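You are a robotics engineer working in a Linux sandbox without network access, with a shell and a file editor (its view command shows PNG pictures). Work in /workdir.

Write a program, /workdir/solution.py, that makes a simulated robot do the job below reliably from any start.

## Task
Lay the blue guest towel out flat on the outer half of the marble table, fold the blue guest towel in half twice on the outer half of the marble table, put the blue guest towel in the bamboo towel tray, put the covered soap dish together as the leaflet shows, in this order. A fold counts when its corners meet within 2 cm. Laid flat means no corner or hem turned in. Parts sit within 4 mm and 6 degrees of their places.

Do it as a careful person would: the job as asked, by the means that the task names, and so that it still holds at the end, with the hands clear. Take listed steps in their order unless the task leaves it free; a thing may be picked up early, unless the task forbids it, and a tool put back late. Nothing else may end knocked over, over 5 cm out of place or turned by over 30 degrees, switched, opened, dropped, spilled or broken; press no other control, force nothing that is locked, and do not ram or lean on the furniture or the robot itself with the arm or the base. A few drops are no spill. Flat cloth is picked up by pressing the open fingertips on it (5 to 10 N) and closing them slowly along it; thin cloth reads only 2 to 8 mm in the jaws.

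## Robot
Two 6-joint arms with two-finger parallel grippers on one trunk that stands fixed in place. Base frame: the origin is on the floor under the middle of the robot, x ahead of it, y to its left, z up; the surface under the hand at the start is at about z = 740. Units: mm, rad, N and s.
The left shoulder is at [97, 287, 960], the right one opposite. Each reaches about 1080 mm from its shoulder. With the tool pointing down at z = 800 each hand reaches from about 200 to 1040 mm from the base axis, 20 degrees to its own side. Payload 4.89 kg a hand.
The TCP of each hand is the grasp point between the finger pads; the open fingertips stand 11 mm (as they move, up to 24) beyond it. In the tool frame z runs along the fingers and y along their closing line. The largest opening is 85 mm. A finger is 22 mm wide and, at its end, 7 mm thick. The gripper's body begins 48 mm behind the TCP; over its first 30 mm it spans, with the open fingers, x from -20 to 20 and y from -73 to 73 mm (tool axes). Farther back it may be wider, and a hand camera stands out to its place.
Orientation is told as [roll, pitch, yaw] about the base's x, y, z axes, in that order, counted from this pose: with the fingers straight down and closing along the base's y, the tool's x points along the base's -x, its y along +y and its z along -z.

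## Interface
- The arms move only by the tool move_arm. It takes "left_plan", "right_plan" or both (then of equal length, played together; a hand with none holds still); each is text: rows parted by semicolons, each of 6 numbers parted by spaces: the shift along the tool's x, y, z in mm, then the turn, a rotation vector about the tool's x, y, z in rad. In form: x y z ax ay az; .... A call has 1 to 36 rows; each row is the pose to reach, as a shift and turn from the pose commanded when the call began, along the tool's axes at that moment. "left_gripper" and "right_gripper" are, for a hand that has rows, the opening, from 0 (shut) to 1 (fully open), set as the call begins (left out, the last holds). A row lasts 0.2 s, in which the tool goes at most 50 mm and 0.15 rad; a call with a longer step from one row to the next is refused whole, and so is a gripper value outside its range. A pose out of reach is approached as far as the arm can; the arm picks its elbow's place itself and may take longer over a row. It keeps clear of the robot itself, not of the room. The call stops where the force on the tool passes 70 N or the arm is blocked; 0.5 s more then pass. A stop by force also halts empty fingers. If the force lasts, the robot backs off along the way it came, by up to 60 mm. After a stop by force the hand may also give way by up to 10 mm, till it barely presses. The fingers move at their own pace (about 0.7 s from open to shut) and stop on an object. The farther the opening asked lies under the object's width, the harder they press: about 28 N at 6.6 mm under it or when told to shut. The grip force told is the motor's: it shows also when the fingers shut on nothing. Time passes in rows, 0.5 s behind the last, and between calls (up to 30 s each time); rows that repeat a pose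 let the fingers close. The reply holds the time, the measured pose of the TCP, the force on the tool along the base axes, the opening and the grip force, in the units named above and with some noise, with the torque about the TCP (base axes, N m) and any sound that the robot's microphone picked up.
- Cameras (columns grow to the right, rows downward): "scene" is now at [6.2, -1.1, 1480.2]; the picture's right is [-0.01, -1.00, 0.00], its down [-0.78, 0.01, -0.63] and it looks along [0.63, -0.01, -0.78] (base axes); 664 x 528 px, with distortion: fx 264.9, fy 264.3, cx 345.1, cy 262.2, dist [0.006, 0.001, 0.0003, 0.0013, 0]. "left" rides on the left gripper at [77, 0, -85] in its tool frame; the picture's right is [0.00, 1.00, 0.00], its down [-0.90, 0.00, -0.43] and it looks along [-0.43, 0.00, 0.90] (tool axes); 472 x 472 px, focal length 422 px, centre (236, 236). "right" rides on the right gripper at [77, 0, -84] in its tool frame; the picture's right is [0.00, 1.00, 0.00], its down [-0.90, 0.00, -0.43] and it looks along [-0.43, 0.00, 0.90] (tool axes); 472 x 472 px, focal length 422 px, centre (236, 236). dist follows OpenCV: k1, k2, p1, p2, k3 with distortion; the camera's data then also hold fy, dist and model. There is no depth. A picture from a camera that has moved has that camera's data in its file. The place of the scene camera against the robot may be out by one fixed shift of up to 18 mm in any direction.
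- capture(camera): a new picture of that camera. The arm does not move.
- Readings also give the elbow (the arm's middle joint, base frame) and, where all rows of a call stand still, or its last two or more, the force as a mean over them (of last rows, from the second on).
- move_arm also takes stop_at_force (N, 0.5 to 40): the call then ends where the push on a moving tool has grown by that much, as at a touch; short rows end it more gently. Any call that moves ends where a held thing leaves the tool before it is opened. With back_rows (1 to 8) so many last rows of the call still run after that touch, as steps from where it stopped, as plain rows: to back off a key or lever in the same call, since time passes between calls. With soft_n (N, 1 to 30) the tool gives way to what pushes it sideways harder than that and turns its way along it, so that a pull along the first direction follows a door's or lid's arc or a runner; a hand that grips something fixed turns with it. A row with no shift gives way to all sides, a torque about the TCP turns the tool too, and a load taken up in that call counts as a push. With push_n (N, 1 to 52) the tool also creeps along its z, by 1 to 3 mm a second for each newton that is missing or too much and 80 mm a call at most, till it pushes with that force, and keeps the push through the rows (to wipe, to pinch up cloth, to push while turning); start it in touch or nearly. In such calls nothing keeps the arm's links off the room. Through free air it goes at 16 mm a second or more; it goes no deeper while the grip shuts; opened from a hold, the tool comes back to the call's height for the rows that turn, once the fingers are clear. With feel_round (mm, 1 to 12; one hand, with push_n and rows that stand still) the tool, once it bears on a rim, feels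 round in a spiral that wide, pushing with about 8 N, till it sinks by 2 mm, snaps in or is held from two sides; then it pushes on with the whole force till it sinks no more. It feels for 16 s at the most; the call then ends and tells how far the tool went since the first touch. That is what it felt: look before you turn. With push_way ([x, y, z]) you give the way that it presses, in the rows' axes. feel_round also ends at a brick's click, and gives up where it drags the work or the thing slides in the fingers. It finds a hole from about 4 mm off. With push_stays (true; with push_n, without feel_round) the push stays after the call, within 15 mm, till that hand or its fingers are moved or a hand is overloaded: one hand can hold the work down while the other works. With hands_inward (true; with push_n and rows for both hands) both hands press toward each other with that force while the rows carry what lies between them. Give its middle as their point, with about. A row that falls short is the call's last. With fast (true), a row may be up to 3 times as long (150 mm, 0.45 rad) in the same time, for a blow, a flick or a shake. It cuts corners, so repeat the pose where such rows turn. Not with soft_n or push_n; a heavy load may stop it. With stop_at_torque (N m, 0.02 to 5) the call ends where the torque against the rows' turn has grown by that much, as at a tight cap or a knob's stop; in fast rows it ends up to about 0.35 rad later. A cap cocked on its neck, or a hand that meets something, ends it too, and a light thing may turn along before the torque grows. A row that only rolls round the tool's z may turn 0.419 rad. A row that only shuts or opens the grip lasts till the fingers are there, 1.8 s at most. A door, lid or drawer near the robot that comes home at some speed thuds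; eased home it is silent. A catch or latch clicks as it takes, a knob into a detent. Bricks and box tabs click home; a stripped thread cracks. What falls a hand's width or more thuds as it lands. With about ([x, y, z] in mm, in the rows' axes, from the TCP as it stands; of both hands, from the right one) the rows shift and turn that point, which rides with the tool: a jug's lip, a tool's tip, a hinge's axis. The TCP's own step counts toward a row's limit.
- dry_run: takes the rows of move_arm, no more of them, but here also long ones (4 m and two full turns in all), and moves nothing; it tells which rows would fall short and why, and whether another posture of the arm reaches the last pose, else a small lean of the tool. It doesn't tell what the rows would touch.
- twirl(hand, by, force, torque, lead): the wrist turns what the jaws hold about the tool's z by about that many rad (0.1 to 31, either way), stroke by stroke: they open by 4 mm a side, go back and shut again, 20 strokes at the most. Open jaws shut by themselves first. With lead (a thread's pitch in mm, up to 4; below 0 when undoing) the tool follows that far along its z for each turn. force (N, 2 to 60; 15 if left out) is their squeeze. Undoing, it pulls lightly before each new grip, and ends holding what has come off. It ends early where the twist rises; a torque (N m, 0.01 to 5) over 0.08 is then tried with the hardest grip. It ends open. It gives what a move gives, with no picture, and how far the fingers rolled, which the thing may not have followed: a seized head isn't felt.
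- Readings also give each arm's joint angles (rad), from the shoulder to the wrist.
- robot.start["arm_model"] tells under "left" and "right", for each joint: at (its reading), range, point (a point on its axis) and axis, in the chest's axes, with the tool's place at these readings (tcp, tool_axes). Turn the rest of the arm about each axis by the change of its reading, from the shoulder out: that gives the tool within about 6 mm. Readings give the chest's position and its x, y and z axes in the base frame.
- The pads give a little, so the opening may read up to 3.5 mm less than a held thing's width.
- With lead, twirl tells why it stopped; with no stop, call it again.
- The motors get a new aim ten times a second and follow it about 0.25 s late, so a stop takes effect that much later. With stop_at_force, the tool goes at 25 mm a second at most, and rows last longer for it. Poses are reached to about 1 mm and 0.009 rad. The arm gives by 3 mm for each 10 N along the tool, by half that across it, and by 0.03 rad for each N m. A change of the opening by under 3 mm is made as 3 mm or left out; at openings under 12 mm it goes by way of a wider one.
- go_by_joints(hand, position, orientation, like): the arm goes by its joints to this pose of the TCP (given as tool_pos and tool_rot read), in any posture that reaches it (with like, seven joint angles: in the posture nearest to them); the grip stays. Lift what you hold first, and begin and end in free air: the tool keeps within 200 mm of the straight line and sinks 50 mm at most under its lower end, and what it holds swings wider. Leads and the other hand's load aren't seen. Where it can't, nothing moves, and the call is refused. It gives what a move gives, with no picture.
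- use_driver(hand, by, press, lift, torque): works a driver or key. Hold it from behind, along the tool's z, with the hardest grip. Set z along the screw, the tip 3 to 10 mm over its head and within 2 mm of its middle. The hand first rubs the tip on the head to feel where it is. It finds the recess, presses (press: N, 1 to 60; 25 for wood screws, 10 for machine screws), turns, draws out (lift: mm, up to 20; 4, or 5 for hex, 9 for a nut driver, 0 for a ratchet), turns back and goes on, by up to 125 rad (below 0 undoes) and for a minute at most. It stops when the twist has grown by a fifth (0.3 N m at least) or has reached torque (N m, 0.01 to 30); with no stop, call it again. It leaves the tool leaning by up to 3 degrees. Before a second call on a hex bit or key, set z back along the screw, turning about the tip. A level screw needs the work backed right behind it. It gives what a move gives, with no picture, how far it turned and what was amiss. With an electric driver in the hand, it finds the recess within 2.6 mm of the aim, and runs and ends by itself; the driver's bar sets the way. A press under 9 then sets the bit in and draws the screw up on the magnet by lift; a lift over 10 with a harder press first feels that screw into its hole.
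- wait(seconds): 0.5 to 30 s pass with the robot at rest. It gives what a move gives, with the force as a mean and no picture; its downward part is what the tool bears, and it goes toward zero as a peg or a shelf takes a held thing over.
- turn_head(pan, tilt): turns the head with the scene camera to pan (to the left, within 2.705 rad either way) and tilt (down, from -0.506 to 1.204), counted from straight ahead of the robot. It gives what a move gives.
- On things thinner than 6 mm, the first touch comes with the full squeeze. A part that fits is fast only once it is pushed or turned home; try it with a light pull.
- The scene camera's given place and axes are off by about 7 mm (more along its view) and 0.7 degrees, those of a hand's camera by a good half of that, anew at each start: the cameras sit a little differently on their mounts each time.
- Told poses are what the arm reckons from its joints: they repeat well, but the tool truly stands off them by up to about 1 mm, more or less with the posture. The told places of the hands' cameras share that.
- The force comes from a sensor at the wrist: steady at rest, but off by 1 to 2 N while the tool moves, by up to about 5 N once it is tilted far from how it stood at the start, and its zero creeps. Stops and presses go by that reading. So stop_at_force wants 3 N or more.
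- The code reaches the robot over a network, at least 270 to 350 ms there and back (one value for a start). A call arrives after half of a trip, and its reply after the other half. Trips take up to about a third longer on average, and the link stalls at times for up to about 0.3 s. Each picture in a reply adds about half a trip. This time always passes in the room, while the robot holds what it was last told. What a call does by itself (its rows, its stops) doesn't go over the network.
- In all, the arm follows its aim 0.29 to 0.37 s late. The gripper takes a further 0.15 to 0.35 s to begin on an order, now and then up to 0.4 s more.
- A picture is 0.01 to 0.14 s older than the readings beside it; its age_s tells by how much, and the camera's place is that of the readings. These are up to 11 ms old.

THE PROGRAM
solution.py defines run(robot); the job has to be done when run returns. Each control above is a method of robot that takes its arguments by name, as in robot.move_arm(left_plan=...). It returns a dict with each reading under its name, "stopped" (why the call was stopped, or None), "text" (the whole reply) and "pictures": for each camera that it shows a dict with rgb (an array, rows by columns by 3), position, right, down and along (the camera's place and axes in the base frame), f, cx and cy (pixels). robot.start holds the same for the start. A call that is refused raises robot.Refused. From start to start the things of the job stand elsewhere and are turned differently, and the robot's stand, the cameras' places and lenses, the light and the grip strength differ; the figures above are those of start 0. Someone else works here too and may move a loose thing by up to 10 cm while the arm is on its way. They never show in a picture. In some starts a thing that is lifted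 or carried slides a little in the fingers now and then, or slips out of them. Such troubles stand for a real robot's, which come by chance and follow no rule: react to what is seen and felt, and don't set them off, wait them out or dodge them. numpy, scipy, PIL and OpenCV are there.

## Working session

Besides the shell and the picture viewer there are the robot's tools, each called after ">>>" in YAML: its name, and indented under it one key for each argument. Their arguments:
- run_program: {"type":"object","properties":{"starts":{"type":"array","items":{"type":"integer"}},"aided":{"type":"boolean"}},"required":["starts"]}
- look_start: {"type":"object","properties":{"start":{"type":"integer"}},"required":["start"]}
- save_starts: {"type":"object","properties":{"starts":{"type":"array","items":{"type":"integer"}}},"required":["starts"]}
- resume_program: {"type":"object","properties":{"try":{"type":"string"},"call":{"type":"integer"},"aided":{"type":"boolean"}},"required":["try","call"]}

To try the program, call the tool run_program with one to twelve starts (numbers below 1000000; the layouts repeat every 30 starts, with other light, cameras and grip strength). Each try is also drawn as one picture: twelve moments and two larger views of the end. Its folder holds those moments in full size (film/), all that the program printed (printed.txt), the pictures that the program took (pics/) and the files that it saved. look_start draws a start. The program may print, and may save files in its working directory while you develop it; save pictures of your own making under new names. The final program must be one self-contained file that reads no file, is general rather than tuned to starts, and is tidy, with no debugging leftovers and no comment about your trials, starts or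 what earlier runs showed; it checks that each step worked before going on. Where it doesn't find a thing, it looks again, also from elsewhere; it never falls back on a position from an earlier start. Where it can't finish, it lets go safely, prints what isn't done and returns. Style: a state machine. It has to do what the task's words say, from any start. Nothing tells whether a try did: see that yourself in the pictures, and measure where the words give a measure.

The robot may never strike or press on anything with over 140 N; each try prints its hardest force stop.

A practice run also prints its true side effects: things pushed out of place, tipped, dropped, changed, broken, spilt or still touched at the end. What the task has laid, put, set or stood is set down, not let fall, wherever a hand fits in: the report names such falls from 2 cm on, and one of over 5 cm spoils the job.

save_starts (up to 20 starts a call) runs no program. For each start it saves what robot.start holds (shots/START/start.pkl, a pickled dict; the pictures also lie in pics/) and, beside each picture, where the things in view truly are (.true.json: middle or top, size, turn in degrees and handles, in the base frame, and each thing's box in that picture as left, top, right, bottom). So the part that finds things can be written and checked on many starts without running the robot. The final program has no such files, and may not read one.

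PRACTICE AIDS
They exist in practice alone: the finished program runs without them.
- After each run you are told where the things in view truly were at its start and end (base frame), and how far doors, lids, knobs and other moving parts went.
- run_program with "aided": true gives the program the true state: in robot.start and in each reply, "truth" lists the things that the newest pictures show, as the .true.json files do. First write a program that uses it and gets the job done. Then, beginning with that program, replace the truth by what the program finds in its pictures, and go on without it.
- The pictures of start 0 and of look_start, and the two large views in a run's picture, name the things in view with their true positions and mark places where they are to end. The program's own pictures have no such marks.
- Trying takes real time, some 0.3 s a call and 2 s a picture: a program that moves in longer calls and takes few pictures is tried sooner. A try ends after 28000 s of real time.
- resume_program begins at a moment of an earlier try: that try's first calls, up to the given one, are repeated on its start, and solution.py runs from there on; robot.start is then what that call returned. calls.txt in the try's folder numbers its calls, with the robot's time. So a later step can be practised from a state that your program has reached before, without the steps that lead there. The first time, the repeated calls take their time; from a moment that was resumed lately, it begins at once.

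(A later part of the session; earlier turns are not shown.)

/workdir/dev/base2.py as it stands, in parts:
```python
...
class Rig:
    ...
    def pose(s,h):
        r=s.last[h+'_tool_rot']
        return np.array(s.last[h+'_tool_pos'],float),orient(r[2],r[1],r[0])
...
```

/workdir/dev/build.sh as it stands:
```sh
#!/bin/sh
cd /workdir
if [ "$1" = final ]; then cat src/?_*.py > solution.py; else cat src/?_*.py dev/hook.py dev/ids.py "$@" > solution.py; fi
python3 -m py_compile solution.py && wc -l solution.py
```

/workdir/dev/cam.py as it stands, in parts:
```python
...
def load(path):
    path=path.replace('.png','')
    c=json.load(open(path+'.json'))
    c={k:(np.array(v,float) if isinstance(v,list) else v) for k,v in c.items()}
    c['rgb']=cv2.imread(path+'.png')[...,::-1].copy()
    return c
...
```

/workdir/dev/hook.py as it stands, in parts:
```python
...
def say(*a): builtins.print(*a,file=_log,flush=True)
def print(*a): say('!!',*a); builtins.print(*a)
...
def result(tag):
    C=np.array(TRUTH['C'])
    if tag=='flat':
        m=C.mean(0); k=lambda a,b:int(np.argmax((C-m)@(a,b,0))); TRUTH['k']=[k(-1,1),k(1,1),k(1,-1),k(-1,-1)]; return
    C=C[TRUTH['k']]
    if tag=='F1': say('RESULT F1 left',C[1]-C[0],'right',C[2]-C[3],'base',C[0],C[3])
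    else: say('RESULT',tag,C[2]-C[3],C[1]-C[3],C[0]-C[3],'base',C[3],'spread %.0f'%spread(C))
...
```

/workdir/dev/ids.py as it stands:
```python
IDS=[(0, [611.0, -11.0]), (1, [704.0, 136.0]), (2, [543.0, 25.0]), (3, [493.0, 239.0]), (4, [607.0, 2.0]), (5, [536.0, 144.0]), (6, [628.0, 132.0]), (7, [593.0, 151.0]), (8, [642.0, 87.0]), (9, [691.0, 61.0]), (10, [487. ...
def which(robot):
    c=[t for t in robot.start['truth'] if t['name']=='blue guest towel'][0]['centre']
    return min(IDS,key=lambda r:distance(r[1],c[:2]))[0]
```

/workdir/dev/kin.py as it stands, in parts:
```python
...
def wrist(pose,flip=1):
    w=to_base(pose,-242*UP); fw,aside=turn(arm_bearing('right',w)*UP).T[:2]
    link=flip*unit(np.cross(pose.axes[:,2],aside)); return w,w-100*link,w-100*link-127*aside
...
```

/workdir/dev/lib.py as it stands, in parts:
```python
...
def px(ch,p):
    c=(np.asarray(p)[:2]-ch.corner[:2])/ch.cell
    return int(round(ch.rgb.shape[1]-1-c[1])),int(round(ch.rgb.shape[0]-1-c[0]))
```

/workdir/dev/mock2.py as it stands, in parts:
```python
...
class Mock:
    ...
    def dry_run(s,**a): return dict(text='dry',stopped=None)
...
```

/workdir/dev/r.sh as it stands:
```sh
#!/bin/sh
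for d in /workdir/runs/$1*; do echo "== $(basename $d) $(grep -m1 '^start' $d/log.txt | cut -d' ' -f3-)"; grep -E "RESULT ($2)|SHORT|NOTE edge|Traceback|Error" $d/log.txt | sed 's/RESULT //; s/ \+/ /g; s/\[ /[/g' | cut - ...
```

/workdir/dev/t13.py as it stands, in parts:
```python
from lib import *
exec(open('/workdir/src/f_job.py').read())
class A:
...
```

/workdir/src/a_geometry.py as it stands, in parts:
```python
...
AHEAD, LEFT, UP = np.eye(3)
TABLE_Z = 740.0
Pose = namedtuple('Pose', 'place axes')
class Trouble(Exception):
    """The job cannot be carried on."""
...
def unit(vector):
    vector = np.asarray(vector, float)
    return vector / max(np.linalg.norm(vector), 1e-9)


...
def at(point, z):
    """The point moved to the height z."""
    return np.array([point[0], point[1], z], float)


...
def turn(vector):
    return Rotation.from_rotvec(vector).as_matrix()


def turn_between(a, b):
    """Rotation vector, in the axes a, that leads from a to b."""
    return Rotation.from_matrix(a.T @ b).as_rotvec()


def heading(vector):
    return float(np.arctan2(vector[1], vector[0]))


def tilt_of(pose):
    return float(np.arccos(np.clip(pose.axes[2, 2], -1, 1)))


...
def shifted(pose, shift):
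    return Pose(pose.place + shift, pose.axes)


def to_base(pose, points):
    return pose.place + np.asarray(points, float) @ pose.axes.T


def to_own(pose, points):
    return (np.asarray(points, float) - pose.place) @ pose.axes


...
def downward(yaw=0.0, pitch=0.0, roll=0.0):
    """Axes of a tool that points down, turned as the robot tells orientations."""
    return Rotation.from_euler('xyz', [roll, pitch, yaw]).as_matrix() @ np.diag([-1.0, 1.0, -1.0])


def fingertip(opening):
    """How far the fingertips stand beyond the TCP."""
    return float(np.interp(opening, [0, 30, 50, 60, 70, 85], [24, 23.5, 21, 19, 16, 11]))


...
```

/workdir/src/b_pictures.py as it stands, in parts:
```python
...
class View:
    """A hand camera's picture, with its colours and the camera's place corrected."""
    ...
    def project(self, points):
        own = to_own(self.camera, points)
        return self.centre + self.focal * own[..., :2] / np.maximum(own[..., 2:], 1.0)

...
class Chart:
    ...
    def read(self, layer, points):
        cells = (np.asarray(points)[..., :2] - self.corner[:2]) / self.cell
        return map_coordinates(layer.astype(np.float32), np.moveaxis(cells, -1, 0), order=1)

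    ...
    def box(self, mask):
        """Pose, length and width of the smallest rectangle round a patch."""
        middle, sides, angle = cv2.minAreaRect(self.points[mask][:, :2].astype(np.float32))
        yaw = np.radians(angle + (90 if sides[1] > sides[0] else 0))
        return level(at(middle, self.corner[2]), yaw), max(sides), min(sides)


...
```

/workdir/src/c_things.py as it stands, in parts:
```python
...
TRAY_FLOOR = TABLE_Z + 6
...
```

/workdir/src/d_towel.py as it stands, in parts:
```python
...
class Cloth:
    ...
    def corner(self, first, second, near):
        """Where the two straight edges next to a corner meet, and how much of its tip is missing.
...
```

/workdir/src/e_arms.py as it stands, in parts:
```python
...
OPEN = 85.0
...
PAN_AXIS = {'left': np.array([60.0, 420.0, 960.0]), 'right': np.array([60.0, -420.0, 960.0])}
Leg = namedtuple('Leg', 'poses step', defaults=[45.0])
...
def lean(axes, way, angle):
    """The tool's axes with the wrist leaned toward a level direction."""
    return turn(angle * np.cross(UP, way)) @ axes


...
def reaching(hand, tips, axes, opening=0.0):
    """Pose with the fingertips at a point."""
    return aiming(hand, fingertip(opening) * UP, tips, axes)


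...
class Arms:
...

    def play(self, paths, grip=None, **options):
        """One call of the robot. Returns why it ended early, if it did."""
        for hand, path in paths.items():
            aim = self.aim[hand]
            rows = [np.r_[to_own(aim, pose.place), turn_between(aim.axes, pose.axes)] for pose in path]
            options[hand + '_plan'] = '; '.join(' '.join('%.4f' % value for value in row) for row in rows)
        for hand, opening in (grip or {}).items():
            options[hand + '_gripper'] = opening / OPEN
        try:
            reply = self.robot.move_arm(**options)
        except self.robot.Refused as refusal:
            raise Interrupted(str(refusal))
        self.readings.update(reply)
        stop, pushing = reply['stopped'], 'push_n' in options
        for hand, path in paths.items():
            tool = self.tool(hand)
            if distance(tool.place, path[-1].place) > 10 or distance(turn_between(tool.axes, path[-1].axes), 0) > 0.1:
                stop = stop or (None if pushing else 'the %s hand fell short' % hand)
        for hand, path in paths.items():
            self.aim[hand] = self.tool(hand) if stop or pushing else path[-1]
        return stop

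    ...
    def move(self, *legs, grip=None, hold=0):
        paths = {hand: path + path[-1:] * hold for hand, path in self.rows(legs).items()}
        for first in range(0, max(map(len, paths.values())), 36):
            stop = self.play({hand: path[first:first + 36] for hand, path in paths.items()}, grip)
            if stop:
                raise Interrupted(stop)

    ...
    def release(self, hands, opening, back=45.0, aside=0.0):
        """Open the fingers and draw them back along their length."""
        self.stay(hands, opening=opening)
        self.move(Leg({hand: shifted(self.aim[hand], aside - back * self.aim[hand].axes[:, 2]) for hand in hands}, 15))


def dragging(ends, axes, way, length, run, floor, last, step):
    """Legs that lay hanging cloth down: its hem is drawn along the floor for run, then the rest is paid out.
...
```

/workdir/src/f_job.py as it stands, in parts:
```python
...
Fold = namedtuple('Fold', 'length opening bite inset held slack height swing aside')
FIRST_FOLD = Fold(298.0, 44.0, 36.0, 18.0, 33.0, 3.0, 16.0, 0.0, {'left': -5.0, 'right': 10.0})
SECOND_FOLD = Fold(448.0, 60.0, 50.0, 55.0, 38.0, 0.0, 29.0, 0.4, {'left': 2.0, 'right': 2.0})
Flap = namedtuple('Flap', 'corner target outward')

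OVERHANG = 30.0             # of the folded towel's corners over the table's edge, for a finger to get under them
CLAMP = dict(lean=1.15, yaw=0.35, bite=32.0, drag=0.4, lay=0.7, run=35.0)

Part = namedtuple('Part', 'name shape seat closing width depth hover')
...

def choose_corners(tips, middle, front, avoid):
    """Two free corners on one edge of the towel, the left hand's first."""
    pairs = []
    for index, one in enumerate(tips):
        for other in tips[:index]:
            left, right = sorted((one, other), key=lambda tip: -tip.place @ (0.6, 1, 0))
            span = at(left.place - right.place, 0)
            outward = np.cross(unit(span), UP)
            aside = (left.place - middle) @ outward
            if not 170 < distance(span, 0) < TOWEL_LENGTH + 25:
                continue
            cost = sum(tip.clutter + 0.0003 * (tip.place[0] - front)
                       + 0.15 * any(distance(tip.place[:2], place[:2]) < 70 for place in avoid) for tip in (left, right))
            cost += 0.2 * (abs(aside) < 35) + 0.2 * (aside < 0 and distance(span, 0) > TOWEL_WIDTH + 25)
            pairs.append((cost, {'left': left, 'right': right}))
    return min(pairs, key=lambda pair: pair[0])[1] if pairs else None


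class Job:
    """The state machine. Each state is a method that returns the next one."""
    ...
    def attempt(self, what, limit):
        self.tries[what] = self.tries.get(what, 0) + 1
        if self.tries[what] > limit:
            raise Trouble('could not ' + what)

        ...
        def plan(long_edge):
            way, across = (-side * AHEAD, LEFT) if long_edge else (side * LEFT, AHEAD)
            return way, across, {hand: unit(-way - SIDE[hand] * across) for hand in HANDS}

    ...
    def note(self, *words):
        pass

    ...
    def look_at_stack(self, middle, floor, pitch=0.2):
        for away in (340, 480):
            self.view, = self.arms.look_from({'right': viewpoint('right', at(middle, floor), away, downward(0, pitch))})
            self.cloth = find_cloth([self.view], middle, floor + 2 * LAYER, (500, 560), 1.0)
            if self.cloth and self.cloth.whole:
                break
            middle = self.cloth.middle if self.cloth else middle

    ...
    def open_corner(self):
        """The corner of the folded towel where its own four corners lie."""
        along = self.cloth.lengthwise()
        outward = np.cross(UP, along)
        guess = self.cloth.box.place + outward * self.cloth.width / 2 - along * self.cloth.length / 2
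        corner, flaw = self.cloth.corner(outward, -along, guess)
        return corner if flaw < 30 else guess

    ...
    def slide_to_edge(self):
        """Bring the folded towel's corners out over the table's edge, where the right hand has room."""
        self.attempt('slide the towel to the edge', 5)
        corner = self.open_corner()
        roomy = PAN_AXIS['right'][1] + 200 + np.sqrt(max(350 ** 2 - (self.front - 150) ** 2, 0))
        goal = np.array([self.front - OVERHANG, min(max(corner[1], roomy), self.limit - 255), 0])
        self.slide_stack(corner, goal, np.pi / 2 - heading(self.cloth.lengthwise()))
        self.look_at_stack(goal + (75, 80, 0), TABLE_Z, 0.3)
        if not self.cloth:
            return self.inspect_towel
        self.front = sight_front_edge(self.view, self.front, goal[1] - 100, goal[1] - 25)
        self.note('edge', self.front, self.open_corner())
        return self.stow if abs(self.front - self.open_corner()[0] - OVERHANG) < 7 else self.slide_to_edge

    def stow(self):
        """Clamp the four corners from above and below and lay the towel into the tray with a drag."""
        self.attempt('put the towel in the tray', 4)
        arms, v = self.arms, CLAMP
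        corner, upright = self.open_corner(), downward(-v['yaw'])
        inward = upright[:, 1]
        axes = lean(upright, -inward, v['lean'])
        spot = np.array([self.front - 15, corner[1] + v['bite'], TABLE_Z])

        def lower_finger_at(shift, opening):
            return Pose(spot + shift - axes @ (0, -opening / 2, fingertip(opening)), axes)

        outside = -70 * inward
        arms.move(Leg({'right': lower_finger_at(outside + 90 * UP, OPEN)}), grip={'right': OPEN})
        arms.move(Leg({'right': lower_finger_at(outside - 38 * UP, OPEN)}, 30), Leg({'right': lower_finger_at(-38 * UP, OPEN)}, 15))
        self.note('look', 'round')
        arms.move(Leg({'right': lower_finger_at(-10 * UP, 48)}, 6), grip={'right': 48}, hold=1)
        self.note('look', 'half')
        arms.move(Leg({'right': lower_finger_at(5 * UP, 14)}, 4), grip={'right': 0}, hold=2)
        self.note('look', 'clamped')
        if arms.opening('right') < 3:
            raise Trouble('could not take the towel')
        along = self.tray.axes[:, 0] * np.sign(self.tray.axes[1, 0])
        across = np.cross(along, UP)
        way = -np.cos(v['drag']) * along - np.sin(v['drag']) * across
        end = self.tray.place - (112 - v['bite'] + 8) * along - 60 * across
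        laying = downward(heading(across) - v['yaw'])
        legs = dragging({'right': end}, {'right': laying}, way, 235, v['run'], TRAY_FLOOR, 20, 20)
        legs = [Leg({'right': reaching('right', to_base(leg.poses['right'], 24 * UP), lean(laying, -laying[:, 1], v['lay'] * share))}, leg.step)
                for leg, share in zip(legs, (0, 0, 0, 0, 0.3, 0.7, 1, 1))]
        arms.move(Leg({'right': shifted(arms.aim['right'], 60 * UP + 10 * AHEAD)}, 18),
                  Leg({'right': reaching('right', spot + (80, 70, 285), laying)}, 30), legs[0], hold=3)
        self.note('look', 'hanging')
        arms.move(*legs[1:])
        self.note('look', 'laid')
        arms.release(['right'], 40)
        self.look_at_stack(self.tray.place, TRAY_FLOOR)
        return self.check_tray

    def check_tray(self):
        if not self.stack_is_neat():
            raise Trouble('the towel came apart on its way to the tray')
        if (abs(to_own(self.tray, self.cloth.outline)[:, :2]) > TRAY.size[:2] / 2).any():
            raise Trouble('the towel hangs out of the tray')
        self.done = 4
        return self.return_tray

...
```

```bash
cd /workdir/dev && cat lib.py v2.py v1.py; python3 - <<'E'
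from lib import *
import pickle
ims=[]
for s in (0,1,12,13,25,3):
    L=pickle.load(open(f'/workdir/runs/015_start{s}/log.pkl','rb'))
    e=[x for x in L if x['tag']=='fold_across'][-1]
    T=[t for t in e['truth'] if t['name']=='blue guest towel'][0]; C=np.array(T['own_corners'])
    v=View(e['pic']); px=v.project(C); c=px.mean(0).astype(int)
    im=cv2.copyMakeBorder(e['pic']['rgb'],100,100,100,100,0)[c[1]+100-60:c[1]+100+50,c[0]+100-70:c[0]+100+40]
    im=cv2.resize(im,None,fx=4,fy=4,interpolation=cv2.INTER_CUBIC).copy()
    for p,z in zip(px,C[:,2]): cv2.circle(im,tuple(((p-c+(70,60))*4+2).astype(int).tolist()),3,(255,0,0),1)
    ims.append(im)
cv2.imwrite('a.png',np.vstack([np.hstack(ims[:3]),np.hstack(ims[3:])])[...,::-1])
E
```

```text
import sys,glob,pickle,time
sys.path.insert(0,'/workdir/dev')
for _f in sorted(glob.glob('/workdir/src/[a-e]_*.py')): exec(compile(open(_f).read(),_f,'exec'))
from cam import logs,get,thing,label,mont,save
np.set_printoptions(precision=2,suppress=True,linewidth=200)
def mounts(L,start=None):
    M={}
    for h in HANDS:
        c=[calibrate(e['pic']) for e in L if e['cam']==h and e['width']>84][:3]
        if start is not None: c.append(calibrate(pickle.load(open(f'/workdir/shots/{start}/start.pkl','rb'))['pictures'][h]))
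        M[h]=max(c,key=lambda c:c.share)
    return M
def V(e,M): return View(e['pic'],M[e['cam']],e['width'])
def draw(view,items,k=2,crop=None):
    im=cv2.resize((255*(np.clip(view.rgb,0,255)/255)**.7).astype(np.uint8),None,fx=k,fy=k,interpolation=cv2.INTER_CUBIC)
    for shape,pose in items:
        for pts,px,n,ch,c in shape.outline(view,pose):
            for p in px: cv2.circle(im,tuple(np.rint((p+.5)*k-.5).astype(int)),0 if k<3 else 1,(255,0,0),-1)
    if crop:
        c=np.clip(((view.project(to_base(items[0][1],items[0][0].size*UP/2))+.5)*k).astype(int),crop//2,472*k-crop//2); im=im[c[1]-crop//2:c[1]+crop//2,c[0]-crop//2:c[0]+crop//2]
    return im
def show(ch): return np.clip(ch.rgb[::-1,::-1],0,255).astype(np.uint8).copy()
def px(ch,p):
    c=(np.asarray(p)[:2]-ch.corner[:2])/ch.cell
    return int(round(ch.rgb.shape[1]-1-c[1])),int(round(ch.rgb.shape[0]-1-c[0]))
# last picture with a given tag from each start of some runs, cropped montage
import sys,pickle,glob,cv2,numpy as np
tag=sys.argv[2]; idx=int(sys.argv[3]); sc=float(sys.argv[4]) if len(sys.argv)>4 else .55; ims=[]
for run in sys.argv[1].split(','):
  for d in sorted(glob.glob(f'/workdir/runs/{run}*')):
    try: L=[e for e in pickle.load(open(d+'/log.pkl','rb')) if e['tag']==tag]
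    except Exception: continue
    if len(L)<=max(idx,-idx-1): continue
    im=cv2.resize(L[idx]['pic']['rgb'][:330],None,fx=sc,fy=sc,interpolation=cv2.INTER_AREA); cv2.putText(im,d.split('/')[-1].replace('start','')+':%d'%L[idx]['n'],(4,14),0,.5,(255,0,0),2); ims.append(im)
k=int(1560//ims[0].shape[1])
while len(ims)%k: ims.append(ims[0]*0)
cv2.imwrite('/workdir/dev/a.png',np.vstack([np.hstack(ims[i:i+k]) for i in range(0,len(ims),k)])[...,::-1])
from lib import *
import sys
run=sys.argv[1]; ims=[]
for spec in sys.argv[2].split(','):
    s,ns=spec.split(':')
    L=pickle.load(open(f'/workdir/runs/{run}_start{s}/log.pkl','rb'))
    for n in ns.split('+'):
        e=[e for e in L if e['n']==int(n)][0]
        im=e['pic']['rgb'].copy(); cv2.putText(im,f"{s}:{n} {e['tag']} {e['cam']}",(4,16),0,.55,(255,0,0),2); ims.append(im)
k=int(sys.argv[3]) if len(sys.argv)>3 else 3
while len(ims)%k: ims.append(ims[0]*0)
M=np.vstack([np.hstack(ims[i:i+k]) for i in range(0,len(ims),k)])
cv2.imwrite('/workdir/dev/a.png',M[...,::-1])
```

View /workdir/dev/a.png

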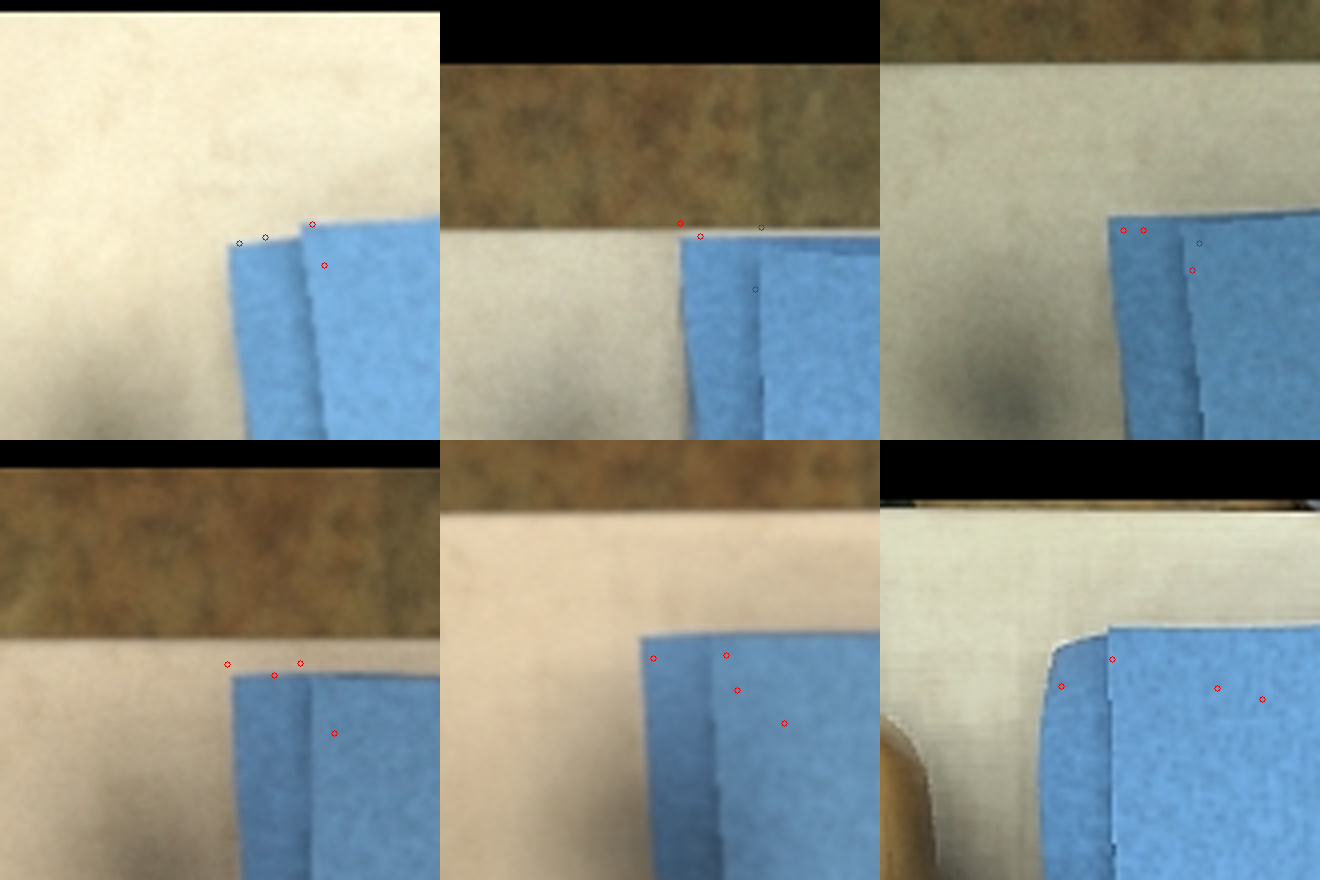

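```bash
cd /workdir && dev/r.sh 015 "F1" | grep -E "F1|==" | paste - - | cut -c1-120; python3 - <<'E'
p='src/f_job.py'; s=open(p).read()
s=s.replace("FIRST_FOLD = Fold(298.0, 44.0, 36.0, 18.0, 33.0, 3.0, 16.0, 0.0, {'left': -5.0, 'right': 10.0})","FIRST_FOLD = Fold(298.0, 44.0, 36.0, 18.0, 33.0, 0.0, 16.0, 0.0, {'left': -9.0, 'right': 14.0})")
s=s.replace("29.0, 0.4, {'left': 2.0, 'right': 2.0})","29.0, 0.4, {'left': 0.0, 'right': 0.0})")
s=s.replace("OVERHANG = 30.0 ","OVERHANG = 35.0 ")
s=s.replace("CLAMP = dict(lean=1.15, yaw=0.35, bite=32.0, drag=0.4, lay=0.7, run=35.0)\n","CLAMP_YAW = 0.06            # keeps the gripper's body off that edge\nCLAMP_BITE = 32.0\nCLAMP_LEANS = (1.15, 1.05, 0.95, 0.85, 0.75)\n")
s=s.replace("""        roomy = PAN_AXIS['right'][1] + 200 + np.sqrt(max(350 ** 2 - (self.front - 150) ** 2, 0))
        goal = np.array([self.front - OVERHANG, min(max(corner[1], roomy), self.limit - 255), 0])
""","""        goal = np.array([self.front - OVERHANG, self.limit - 255, 0])
""")
a=s.index("    def stow(self):"); b=s.index("    def check_tray(self):")
s=s[:a]+'''    def stow(self):
        """Clamp the four corners from above and below and lay the towel into the tray with a drag."""
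        self.attempt('put the towel in the tray', 4)
        arms = self.arms
        tips = np.array([self.front - 20, self.open_corner()[1] + CLAMP_BITE, TABLE_Z])
        paths = (clamping(tips, angle) for angle in CLAMP_LEANS)
        path = next((path for path in paths if arms.can_reach('right', [shifted(pose, -3 * (UP + AHEAD)) for pose in path])), None)
        if not path:
            raise Trouble('cannot reach under the towel')
        self.note('lean', float(np.degrees(tilt_of(Pose(0, -path[0].axes)))))
        above, beside, under, half_shut, shut = ({'right': pose} for pose in path)
        arms.move(Leg(above), grip={'right': OPEN})
        arms.move(Leg(beside, 30), Leg(under, 15))
        self.note('look', 'round')
        arms.move(Leg(half_shut, 6), grip={'right': 48}, hold=1)
        arms.move(Leg(shut, 4), grip={'right': 0}, hold=2)
        self.note('look', 'clamped')
        if arms.opening('right') < 3:
            raise Trouble('could not take the towel')
        along = self.tray.axes[:, 0] * np.sign(self.tray.axes[1, 0])
        across = np.cross(along, UP)
        end = self.tray.place - (106 - CLAMP_BITE) * along - 50 * across
        laying = downward(heading(across) - CLAMP_YAW)
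        legs = dragging({'right': end}, {'right': laying}, turn(-0.4 * UP) @ -along, 235, 35, TRAY_FLOOR, 20, 20)
        legs = [Leg({'right': reaching('right', to_base(leg.poses['right'], 24 * UP), lean(laying, -laying[:, 1], angle))}, leg.step)
                for leg, angle in zip(legs, (0, 0, 0, 0, 0.2, 0.5, 0.7, 0.7))]
        arms.move(Leg({'right': shifted(arms.aim['right'], 60 * UP + 10 * AHEAD)}, 18),
                  Leg({'right': reaching('right', tips + (80, 70, 285), laying)}, 30), legs[0], hold=3)
        self.note('look', 'hanging')
        arms.move(*legs[1:])
        self.note('look', 'laid')
        arms.release(['right'], 40)
        self.look_at_stack(self.tray.place, TRAY_FLOOR)
        return self.check_tray

'''+s[b:]
s=s.replace('''def choose_corners(''','''def clamping(tips, angle):
    """Poses that bring the lower finger along the table's edge under overhanging cloth, and close on it there."""
    axes = downward(-CLAMP_YAW, 0, angle)
    return [Pose(tips + along * unit(at(axes[:, 2], 0)) + height * UP - axes @ (0, -opening / 2, fingertip(opening)), axes)
            for along, height, opening in ((-55, 70, OPEN), (-55, -19, OPEN), (0, -30, OPEN), (0, -10, 48), (0, 5, 14))]


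def choose_corners(''')
open(p,'w').write(s)
p='src/e_arms.py'; s=open(p).read()
s=s.replace('''    def play(self, paths, grip=None, **options):
        """One call of the robot. Returns why it ended early, if it did."""
        for hand, path in paths.items():
            aim = self.aim[hand]
            rows = [np.r_[to_own(aim, pose.place), turn_between(aim.axes, pose.axes)] for pose in path]
            options[hand + '_plan'] = '; '.join(' '.join('%.4f' % value for value in row) for row in rows)
''','''    def plan(self, hand, path):
        aim = self.aim[hand]
        rows = [np.r_[to_own(aim, pose.place), turn_between(aim.axes, pose.axes)] for pose in path]
        return '; '.join(' '.join('%.4f' % value for value in row) for row in rows)

    def can_reach(self, hand, path):
        return 'fall short' not in self.robot.dry_run(**{hand + '_plan': self.plan(hand, path)})['text']

    def play(self, paths, grip=None, **options):
        """One call of the robot. Returns why it ended early, if it did."""
        for hand, path in paths.items():
            options[hand + '_plan'] = self.plan(hand, path)
''')
open(p,'w').write(s)
E
cd dev && python3 - <<'E'
from kin import *
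exec(open('/workdir/src/f_job.py').read())
up=downward(-.06); print(lean(up,-up[:,1],1.0).round(3)); print(downward(-.06,0,1.0).round(3))
print((turn(-0.4*UP)@-LEFT), -np.cos(.4)*LEFT-np.sin(.4)*AHEAD)
for front,y in ((298,45),(298,95),(298,195),(348,45),(348,145),(398,-5)):
  print(front,y,[(ln,[round(np.hypot(max(wrist(p)[1][0]-153,0),max(wrist(p)[1][2]-793,0))) for p in clamping(np.array([front-20,y+32,740.]),ln)[1:]]) for ln in CLAMP_LEANS])
E
```

```text
== 015_start0 (45, 0.0, 50)	F1 left [-3 -9 8] right [-3 -9 10] base [441 192 743] [452 -252 744]
== 015_start1 (45, 0.5, 50)	F1 left [-5 -8 11] right [-7 -8 11] base [494 379 743] [469 -62 743]
== 015_start10 (75, 0.3, 50)	F1 left [3 -5 11] right [-5 -8 9] base [342 234 743] [342 -210 748]
== 015_start12 (60, 0.4, 50)	F1 left [-5 -9 11] right [-5 -6 14] base [430 304 743] [434 -137 743]
== 015_start13 (60, 0.4, 64)	F1 left [-5 -9 8] right [-9 -8 11] base [433 372 743] [420 -73 743]
== 015_start16 (60, 0.4, 50)	F1 left [-4 -6 10] right [-10 -6 11] base [444 301 743] [439 -142 743]
== 015_start18 (60, 0, 64)	F1 left [-8 -7 13] right [-8 -8 11] base [393 280 743] [369 -163 743]
== 015_start24 (45, 0.5, 50)	F1 left [-2 -5 6] right [-10 0 7] base [331 274 743] [339 -171 746]
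== 015_start25 (60, 0, 50)	F1 left [-5 -5 9] right [-4 -8 11] base [527 224 743] [533 -219 743]
== 015_start3 (60, 0, 50)	F1 left [-3 -9 11] right [-1 -8 9] base [350 344 743] [332 -101 745]
== 015_start4 (75, 0, 50)	F1 left [-5 -9 8] right [-8 -11 10] base [436 273 743] [431 -170 745]
== 015_start7 (45, 0.5, 64)	F1 left [-7 -11 9] right [-2 -11 12] base [379 360 743] [384 -76 743]
[[-1.    0.03  0.05]
 [ 0.06  0.54  0.84]
 [ 0.    0.84 -0.54]]
[[-1.    0.03  0.05]
 [ 0.06  0.54  0.84]
 [ 0.    0.84 -0.54]]
[-0.39 -0.92  0.  ] [-0.39 -0.92 -0.  ]
298 45 [(1.15, [43, 60, 55, 53]), (1.05, [48, 56, 54, 53]), (0.95, [64, 63, 67, 68]), (0.85, [83, 77, 85, 88]), (0.75, [101, 93, 105, 110])]
298 95 [(1.15, [56, 69, 65, 63]), (1.05, [55, 64, 62, 60]), (0.95, [66, 68, 70, 71]), (0.85, [83, 79, 87, 89]), (0.75, [101, 94, 105, 109])]
298 195 [(1.15, [71, 79, 77, 76]), (1.05, [68, 75, 73, 72]), (0.95, [74, 76, 78, 78]), (0.85, [87, 85, 91, 93]), (0.75, [103, 98, 108, 111])]
348 45 [(1.15, [87, 104, 99, 97]), (1.05, [91, 101, 98, 96]), (0.95, [101, 104, 106, 105]), (0.85, [115, 114, 119, 120]), (0.75, [129, 126, 134, 137])]
348 145 [(1.15, [109, 120, 117, 115]), (1.05, [106, 115, 113, 111]), (0.95, [110, 115, 116, 115]), (0.85, [120, 122, 125, 126]), (0.75, [133, 132, 139, 141])]
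398 -5 [(1.15, [122, 137, 132, 129]), (1.05, [130, 137, 135, 134]), (0.95, [141, 142, 144, 144]), (0.85, [153, 151, 156, 157]), (0.75, [165, 162, 169, 172])]
```

```bash
cd /workdir && cat > dev/x7.py <<'E'
VAR={0:(.85,),25:(1.0,),20:(.85,),29:(.75,)}
def SETUP(job,robot):
    global CLAMP_LEANS
    job.id=which(robot); CLAMP_LEANS=VAR.get(job.id,CLAMP_LEANS); say('start',job.id,CLAMP_LEANS)
Job.stack_is_neat=lambda self: self.cloth and self.cloth.length<280 and self.cloth.width<190
def ROUTE(job,name,out):
    if name=='return_tray' and out==job.find_dish: job.look_at_stack(job.tray.place,TRAY_FLOOR); result('end')
    if name=='stow': say('    in tray',to_own(job.tray,job.cloth.box.place))
    if job.arms.readings['t']>520: return None
    return out
E
dev/build.sh dev/x7.py && python3 dev/mock2.py 10 && grep -vE "^ +[0-9]+ |towel \[" /tmp/mock/log.txt | cut -c1-140 | tail -70; ls runs/015_start0; cat runs/015_start0/printed.txt | head -20
```

```text
1717 solution.py
sim time 289.2499999999997
    NOTE left S1 [ 329.7 -178.8  749.8] 177.0
    NOTE end [array([ 384.7, -154.3,  769.1])]
RESULT F2 [150   0   0] [150 224   0] [  0 224   0] base [ 330 -183  753] spread 270
    stack 225.0 149.0 True
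check_stack (call 70)
slide_to_edge (call 70)
    NOTE edge 298.0 [263.  54. 753.]
RESULT slide_to_edge [150   0   0] [150 225   0] [  0 225   0] base [262  54 752] spread 270
stow (call 76)
    NOTE lean 65.9
RESULT round [150   0   0] [150 225   0] [  0 225   0] base [262  54 752] spread 270
RESULT clamped [150   0   0] [150 225   0] [  0 225   0] base [262  54 752] spread 270
RESULT hanging [150   0   0] [150 225   0] [  0 225   0] base [262  54 752] spread 270
RESULT laid [150   0   0] [150 225   0] [  0 225   0] base [262  54 752] spread 270
RESULT stow [150   0   0] [150 225   0] [  0 225   0] base [ 363 -525  759] spread 270
    stack 224.0 148.0 True
    in tray [ 0.  0. 19.]
check_tray (call 90)
return_tray (call 90)
    fit TRAY [ 438.1 -413.   753. ] yaw 92.0 tilt 0.0 q 1.00 d [-0. -0.  0.]
return_tray (call 97)
    fit TRAY [ 438.2 -336.9  753. ] yaw 92.0 tilt 0.0 q 1.00 d [-0. -0. -0.]
RESULT end [150   0   0] [150 225   0] [  0 225   0] base [ 363 -449  758] spread 270
find_dish (call 102)
    fit DISH [520.  405.  758.3] yaw 90.0 tilt 0.0 q 1.00 d [-0.1 -0.4  0.3]
    fit DISH [520.  405.  758.3] yaw 90.0 tilt 0.0 q 1.00 d [-0.1 -7.4  0.3]
    fit DISH [520.  405.  758.3] yaw 90.0 tilt 0.0 q 1.00 d [-0.1  6.6  0.3]
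fetch_part (call 109)
    fit GRID [399.  442.  758.9] yaw -16.0 tilt 0.2 q 1.00 d [-0.1 -0.2  0.3]
    fit GRID [399.  442.  758.9] yaw -16.0 tilt 0.1 q 1.00 d [0.  0.  0.1]
place_part (call 116)
    fit GRID [520.  405.  793.3] yaw -90.0 tilt 0.1 q 1.00 d [ 0.  -0.   0.1]
    fit GRID [520.  405.  793.3] yaw -90.0 tilt 0.1 q 1.00 d [ 0. -0.  8.]
    fit DISH [520.  405.1 758.3] yaw 90.0 tilt 0.0 q 0.90 d [ 0.  0. -0.]
check_part (call 122)
    fit GRID [520.1 404.8 765.1] yaw 90.0 tilt 0.2 q 1.00 d [-0.2 -0.  -2.2]
    fit DISH [520.  405.  758.3] yaw 90.0 tilt 0.0 q 1.00 d [0. 0. 0.]
fetch_part (call 124)
    fit SOAP [361.7 355.2 759.9] yaw -86.1 tilt 1.1 q 1.00 d [-0.2 -0.3  0.3]
    fit SOAP [361.8 355.1 759.5] yaw -86.0 tilt 1.1 q 1.00 d [ 0.2  0.1 -0.4]
place_part (call 131)
    fit SOAP [520.1 452.1 813.9] yaw -0.0 tilt 0.1 q 1.00 d [ 0.1  0.  -0.4]
    fit SOAP [520.1 452.1 813.9] yaw -0.0 tilt 0.1 q 1.00 d [0.1 0.  7.6]
    fit DISH [520.  404.9 758.3] yaw 90.0 tilt 0.0 q 1.00 d [-0.1  0.  -0. ]
check_part (call 137)
    fit SOAP [520.  428.2 788.1] yaw 179.9 tilt 0.3 q 1.00 d [-0.   0.3 -1.1]
    fit DISH [520.  405.  758.3] yaw 90.0 tilt 0.0 q 1.00 d [-0.  0.  0.]
fetch_part (call 139)
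    fit SOAP [427.8 355.2 759.5] yaw -92.8 tilt 0.4 q 1.00 d [-0.1 -0.1  0. ]
    fit SOAP [427.8 355.1 759.5] yaw -92.9 tilt 0.7 q 1.00 d [ 0.1  0.  -0. ]
place_part (call 146)
    fit SOAP [519.9 358.  813.9] yaw 179.8 tilt 0.1 q 1.00 d [ 0.1  0.1 -0.4]
    fit SOAP [519.9 357.9 813.8] yaw 179.8 tilt 0.1 q 1.00 d [0.1 0.1 7.5]
    fit DISH [520.  405.2 758.3] yaw 90.0 tilt 0.0 q 1.00 d [ 0.1  0.  -0. ]
check_part (call 152)
    fit SOAP [520.1 428.8 788.1] yaw 179.9 tilt 0.2 q 1.00 d [-0.  -0.3 -1.2]
    fit SOAP [520.  381.9 788.1] yaw -180.0 tilt 0.8 q 1.00 d [ 0.  -0.3 -1.2]
    fit DISH [520.  405.  758.3] yaw 90.0 tilt 0.0 q 1.00 d [-0.  0. -0.]
fetch_part (call 154)
    fit COVER [632.9 405.1 787.4] yaw -90.0 tilt 0.1 q 1.00 d [-0.   0.8 -1.5]
    fit COVER [632.9 405.  787.3] yaw -90.0 tilt 0.1 q 1.00 d [ 0.1  0.1 -0.1]
place_part (call 161)
    fit COVER [519.9 405.  855. ] yaw -90.0 tilt 0.3 q 0.96 d [ 0.  -0.1 -0.3]
    fit COVER [519.9 405.  855. ] yaw -90.0 tilt 0.3 q 0.96 d [ 0.  -0.1  7.7]
    fit DISH [519.9 405.  758.3] yaw 90.0 tilt 0.0 q 0.99 d [-0.   0.2 -0. ]
check_part (call 167)
    fit COVER [517.5 405.  792.2] yaw 90.0 tilt 3.8 q 0.67 d [-0.   2.5 -1. ]
    fit DISH [520.  405.  758.3] yaw 90.0 tilt 0.0 q 0.00 d [0. 0. 0.]
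finish (call 169)
wall 3
calls.txt
film
film.png
log.pkl
log.txt
pics
printed.txt
solution.py
Interrupted: the right hand fell short
Not done: put the towel in the tray
Not done: put the soap dish together
```

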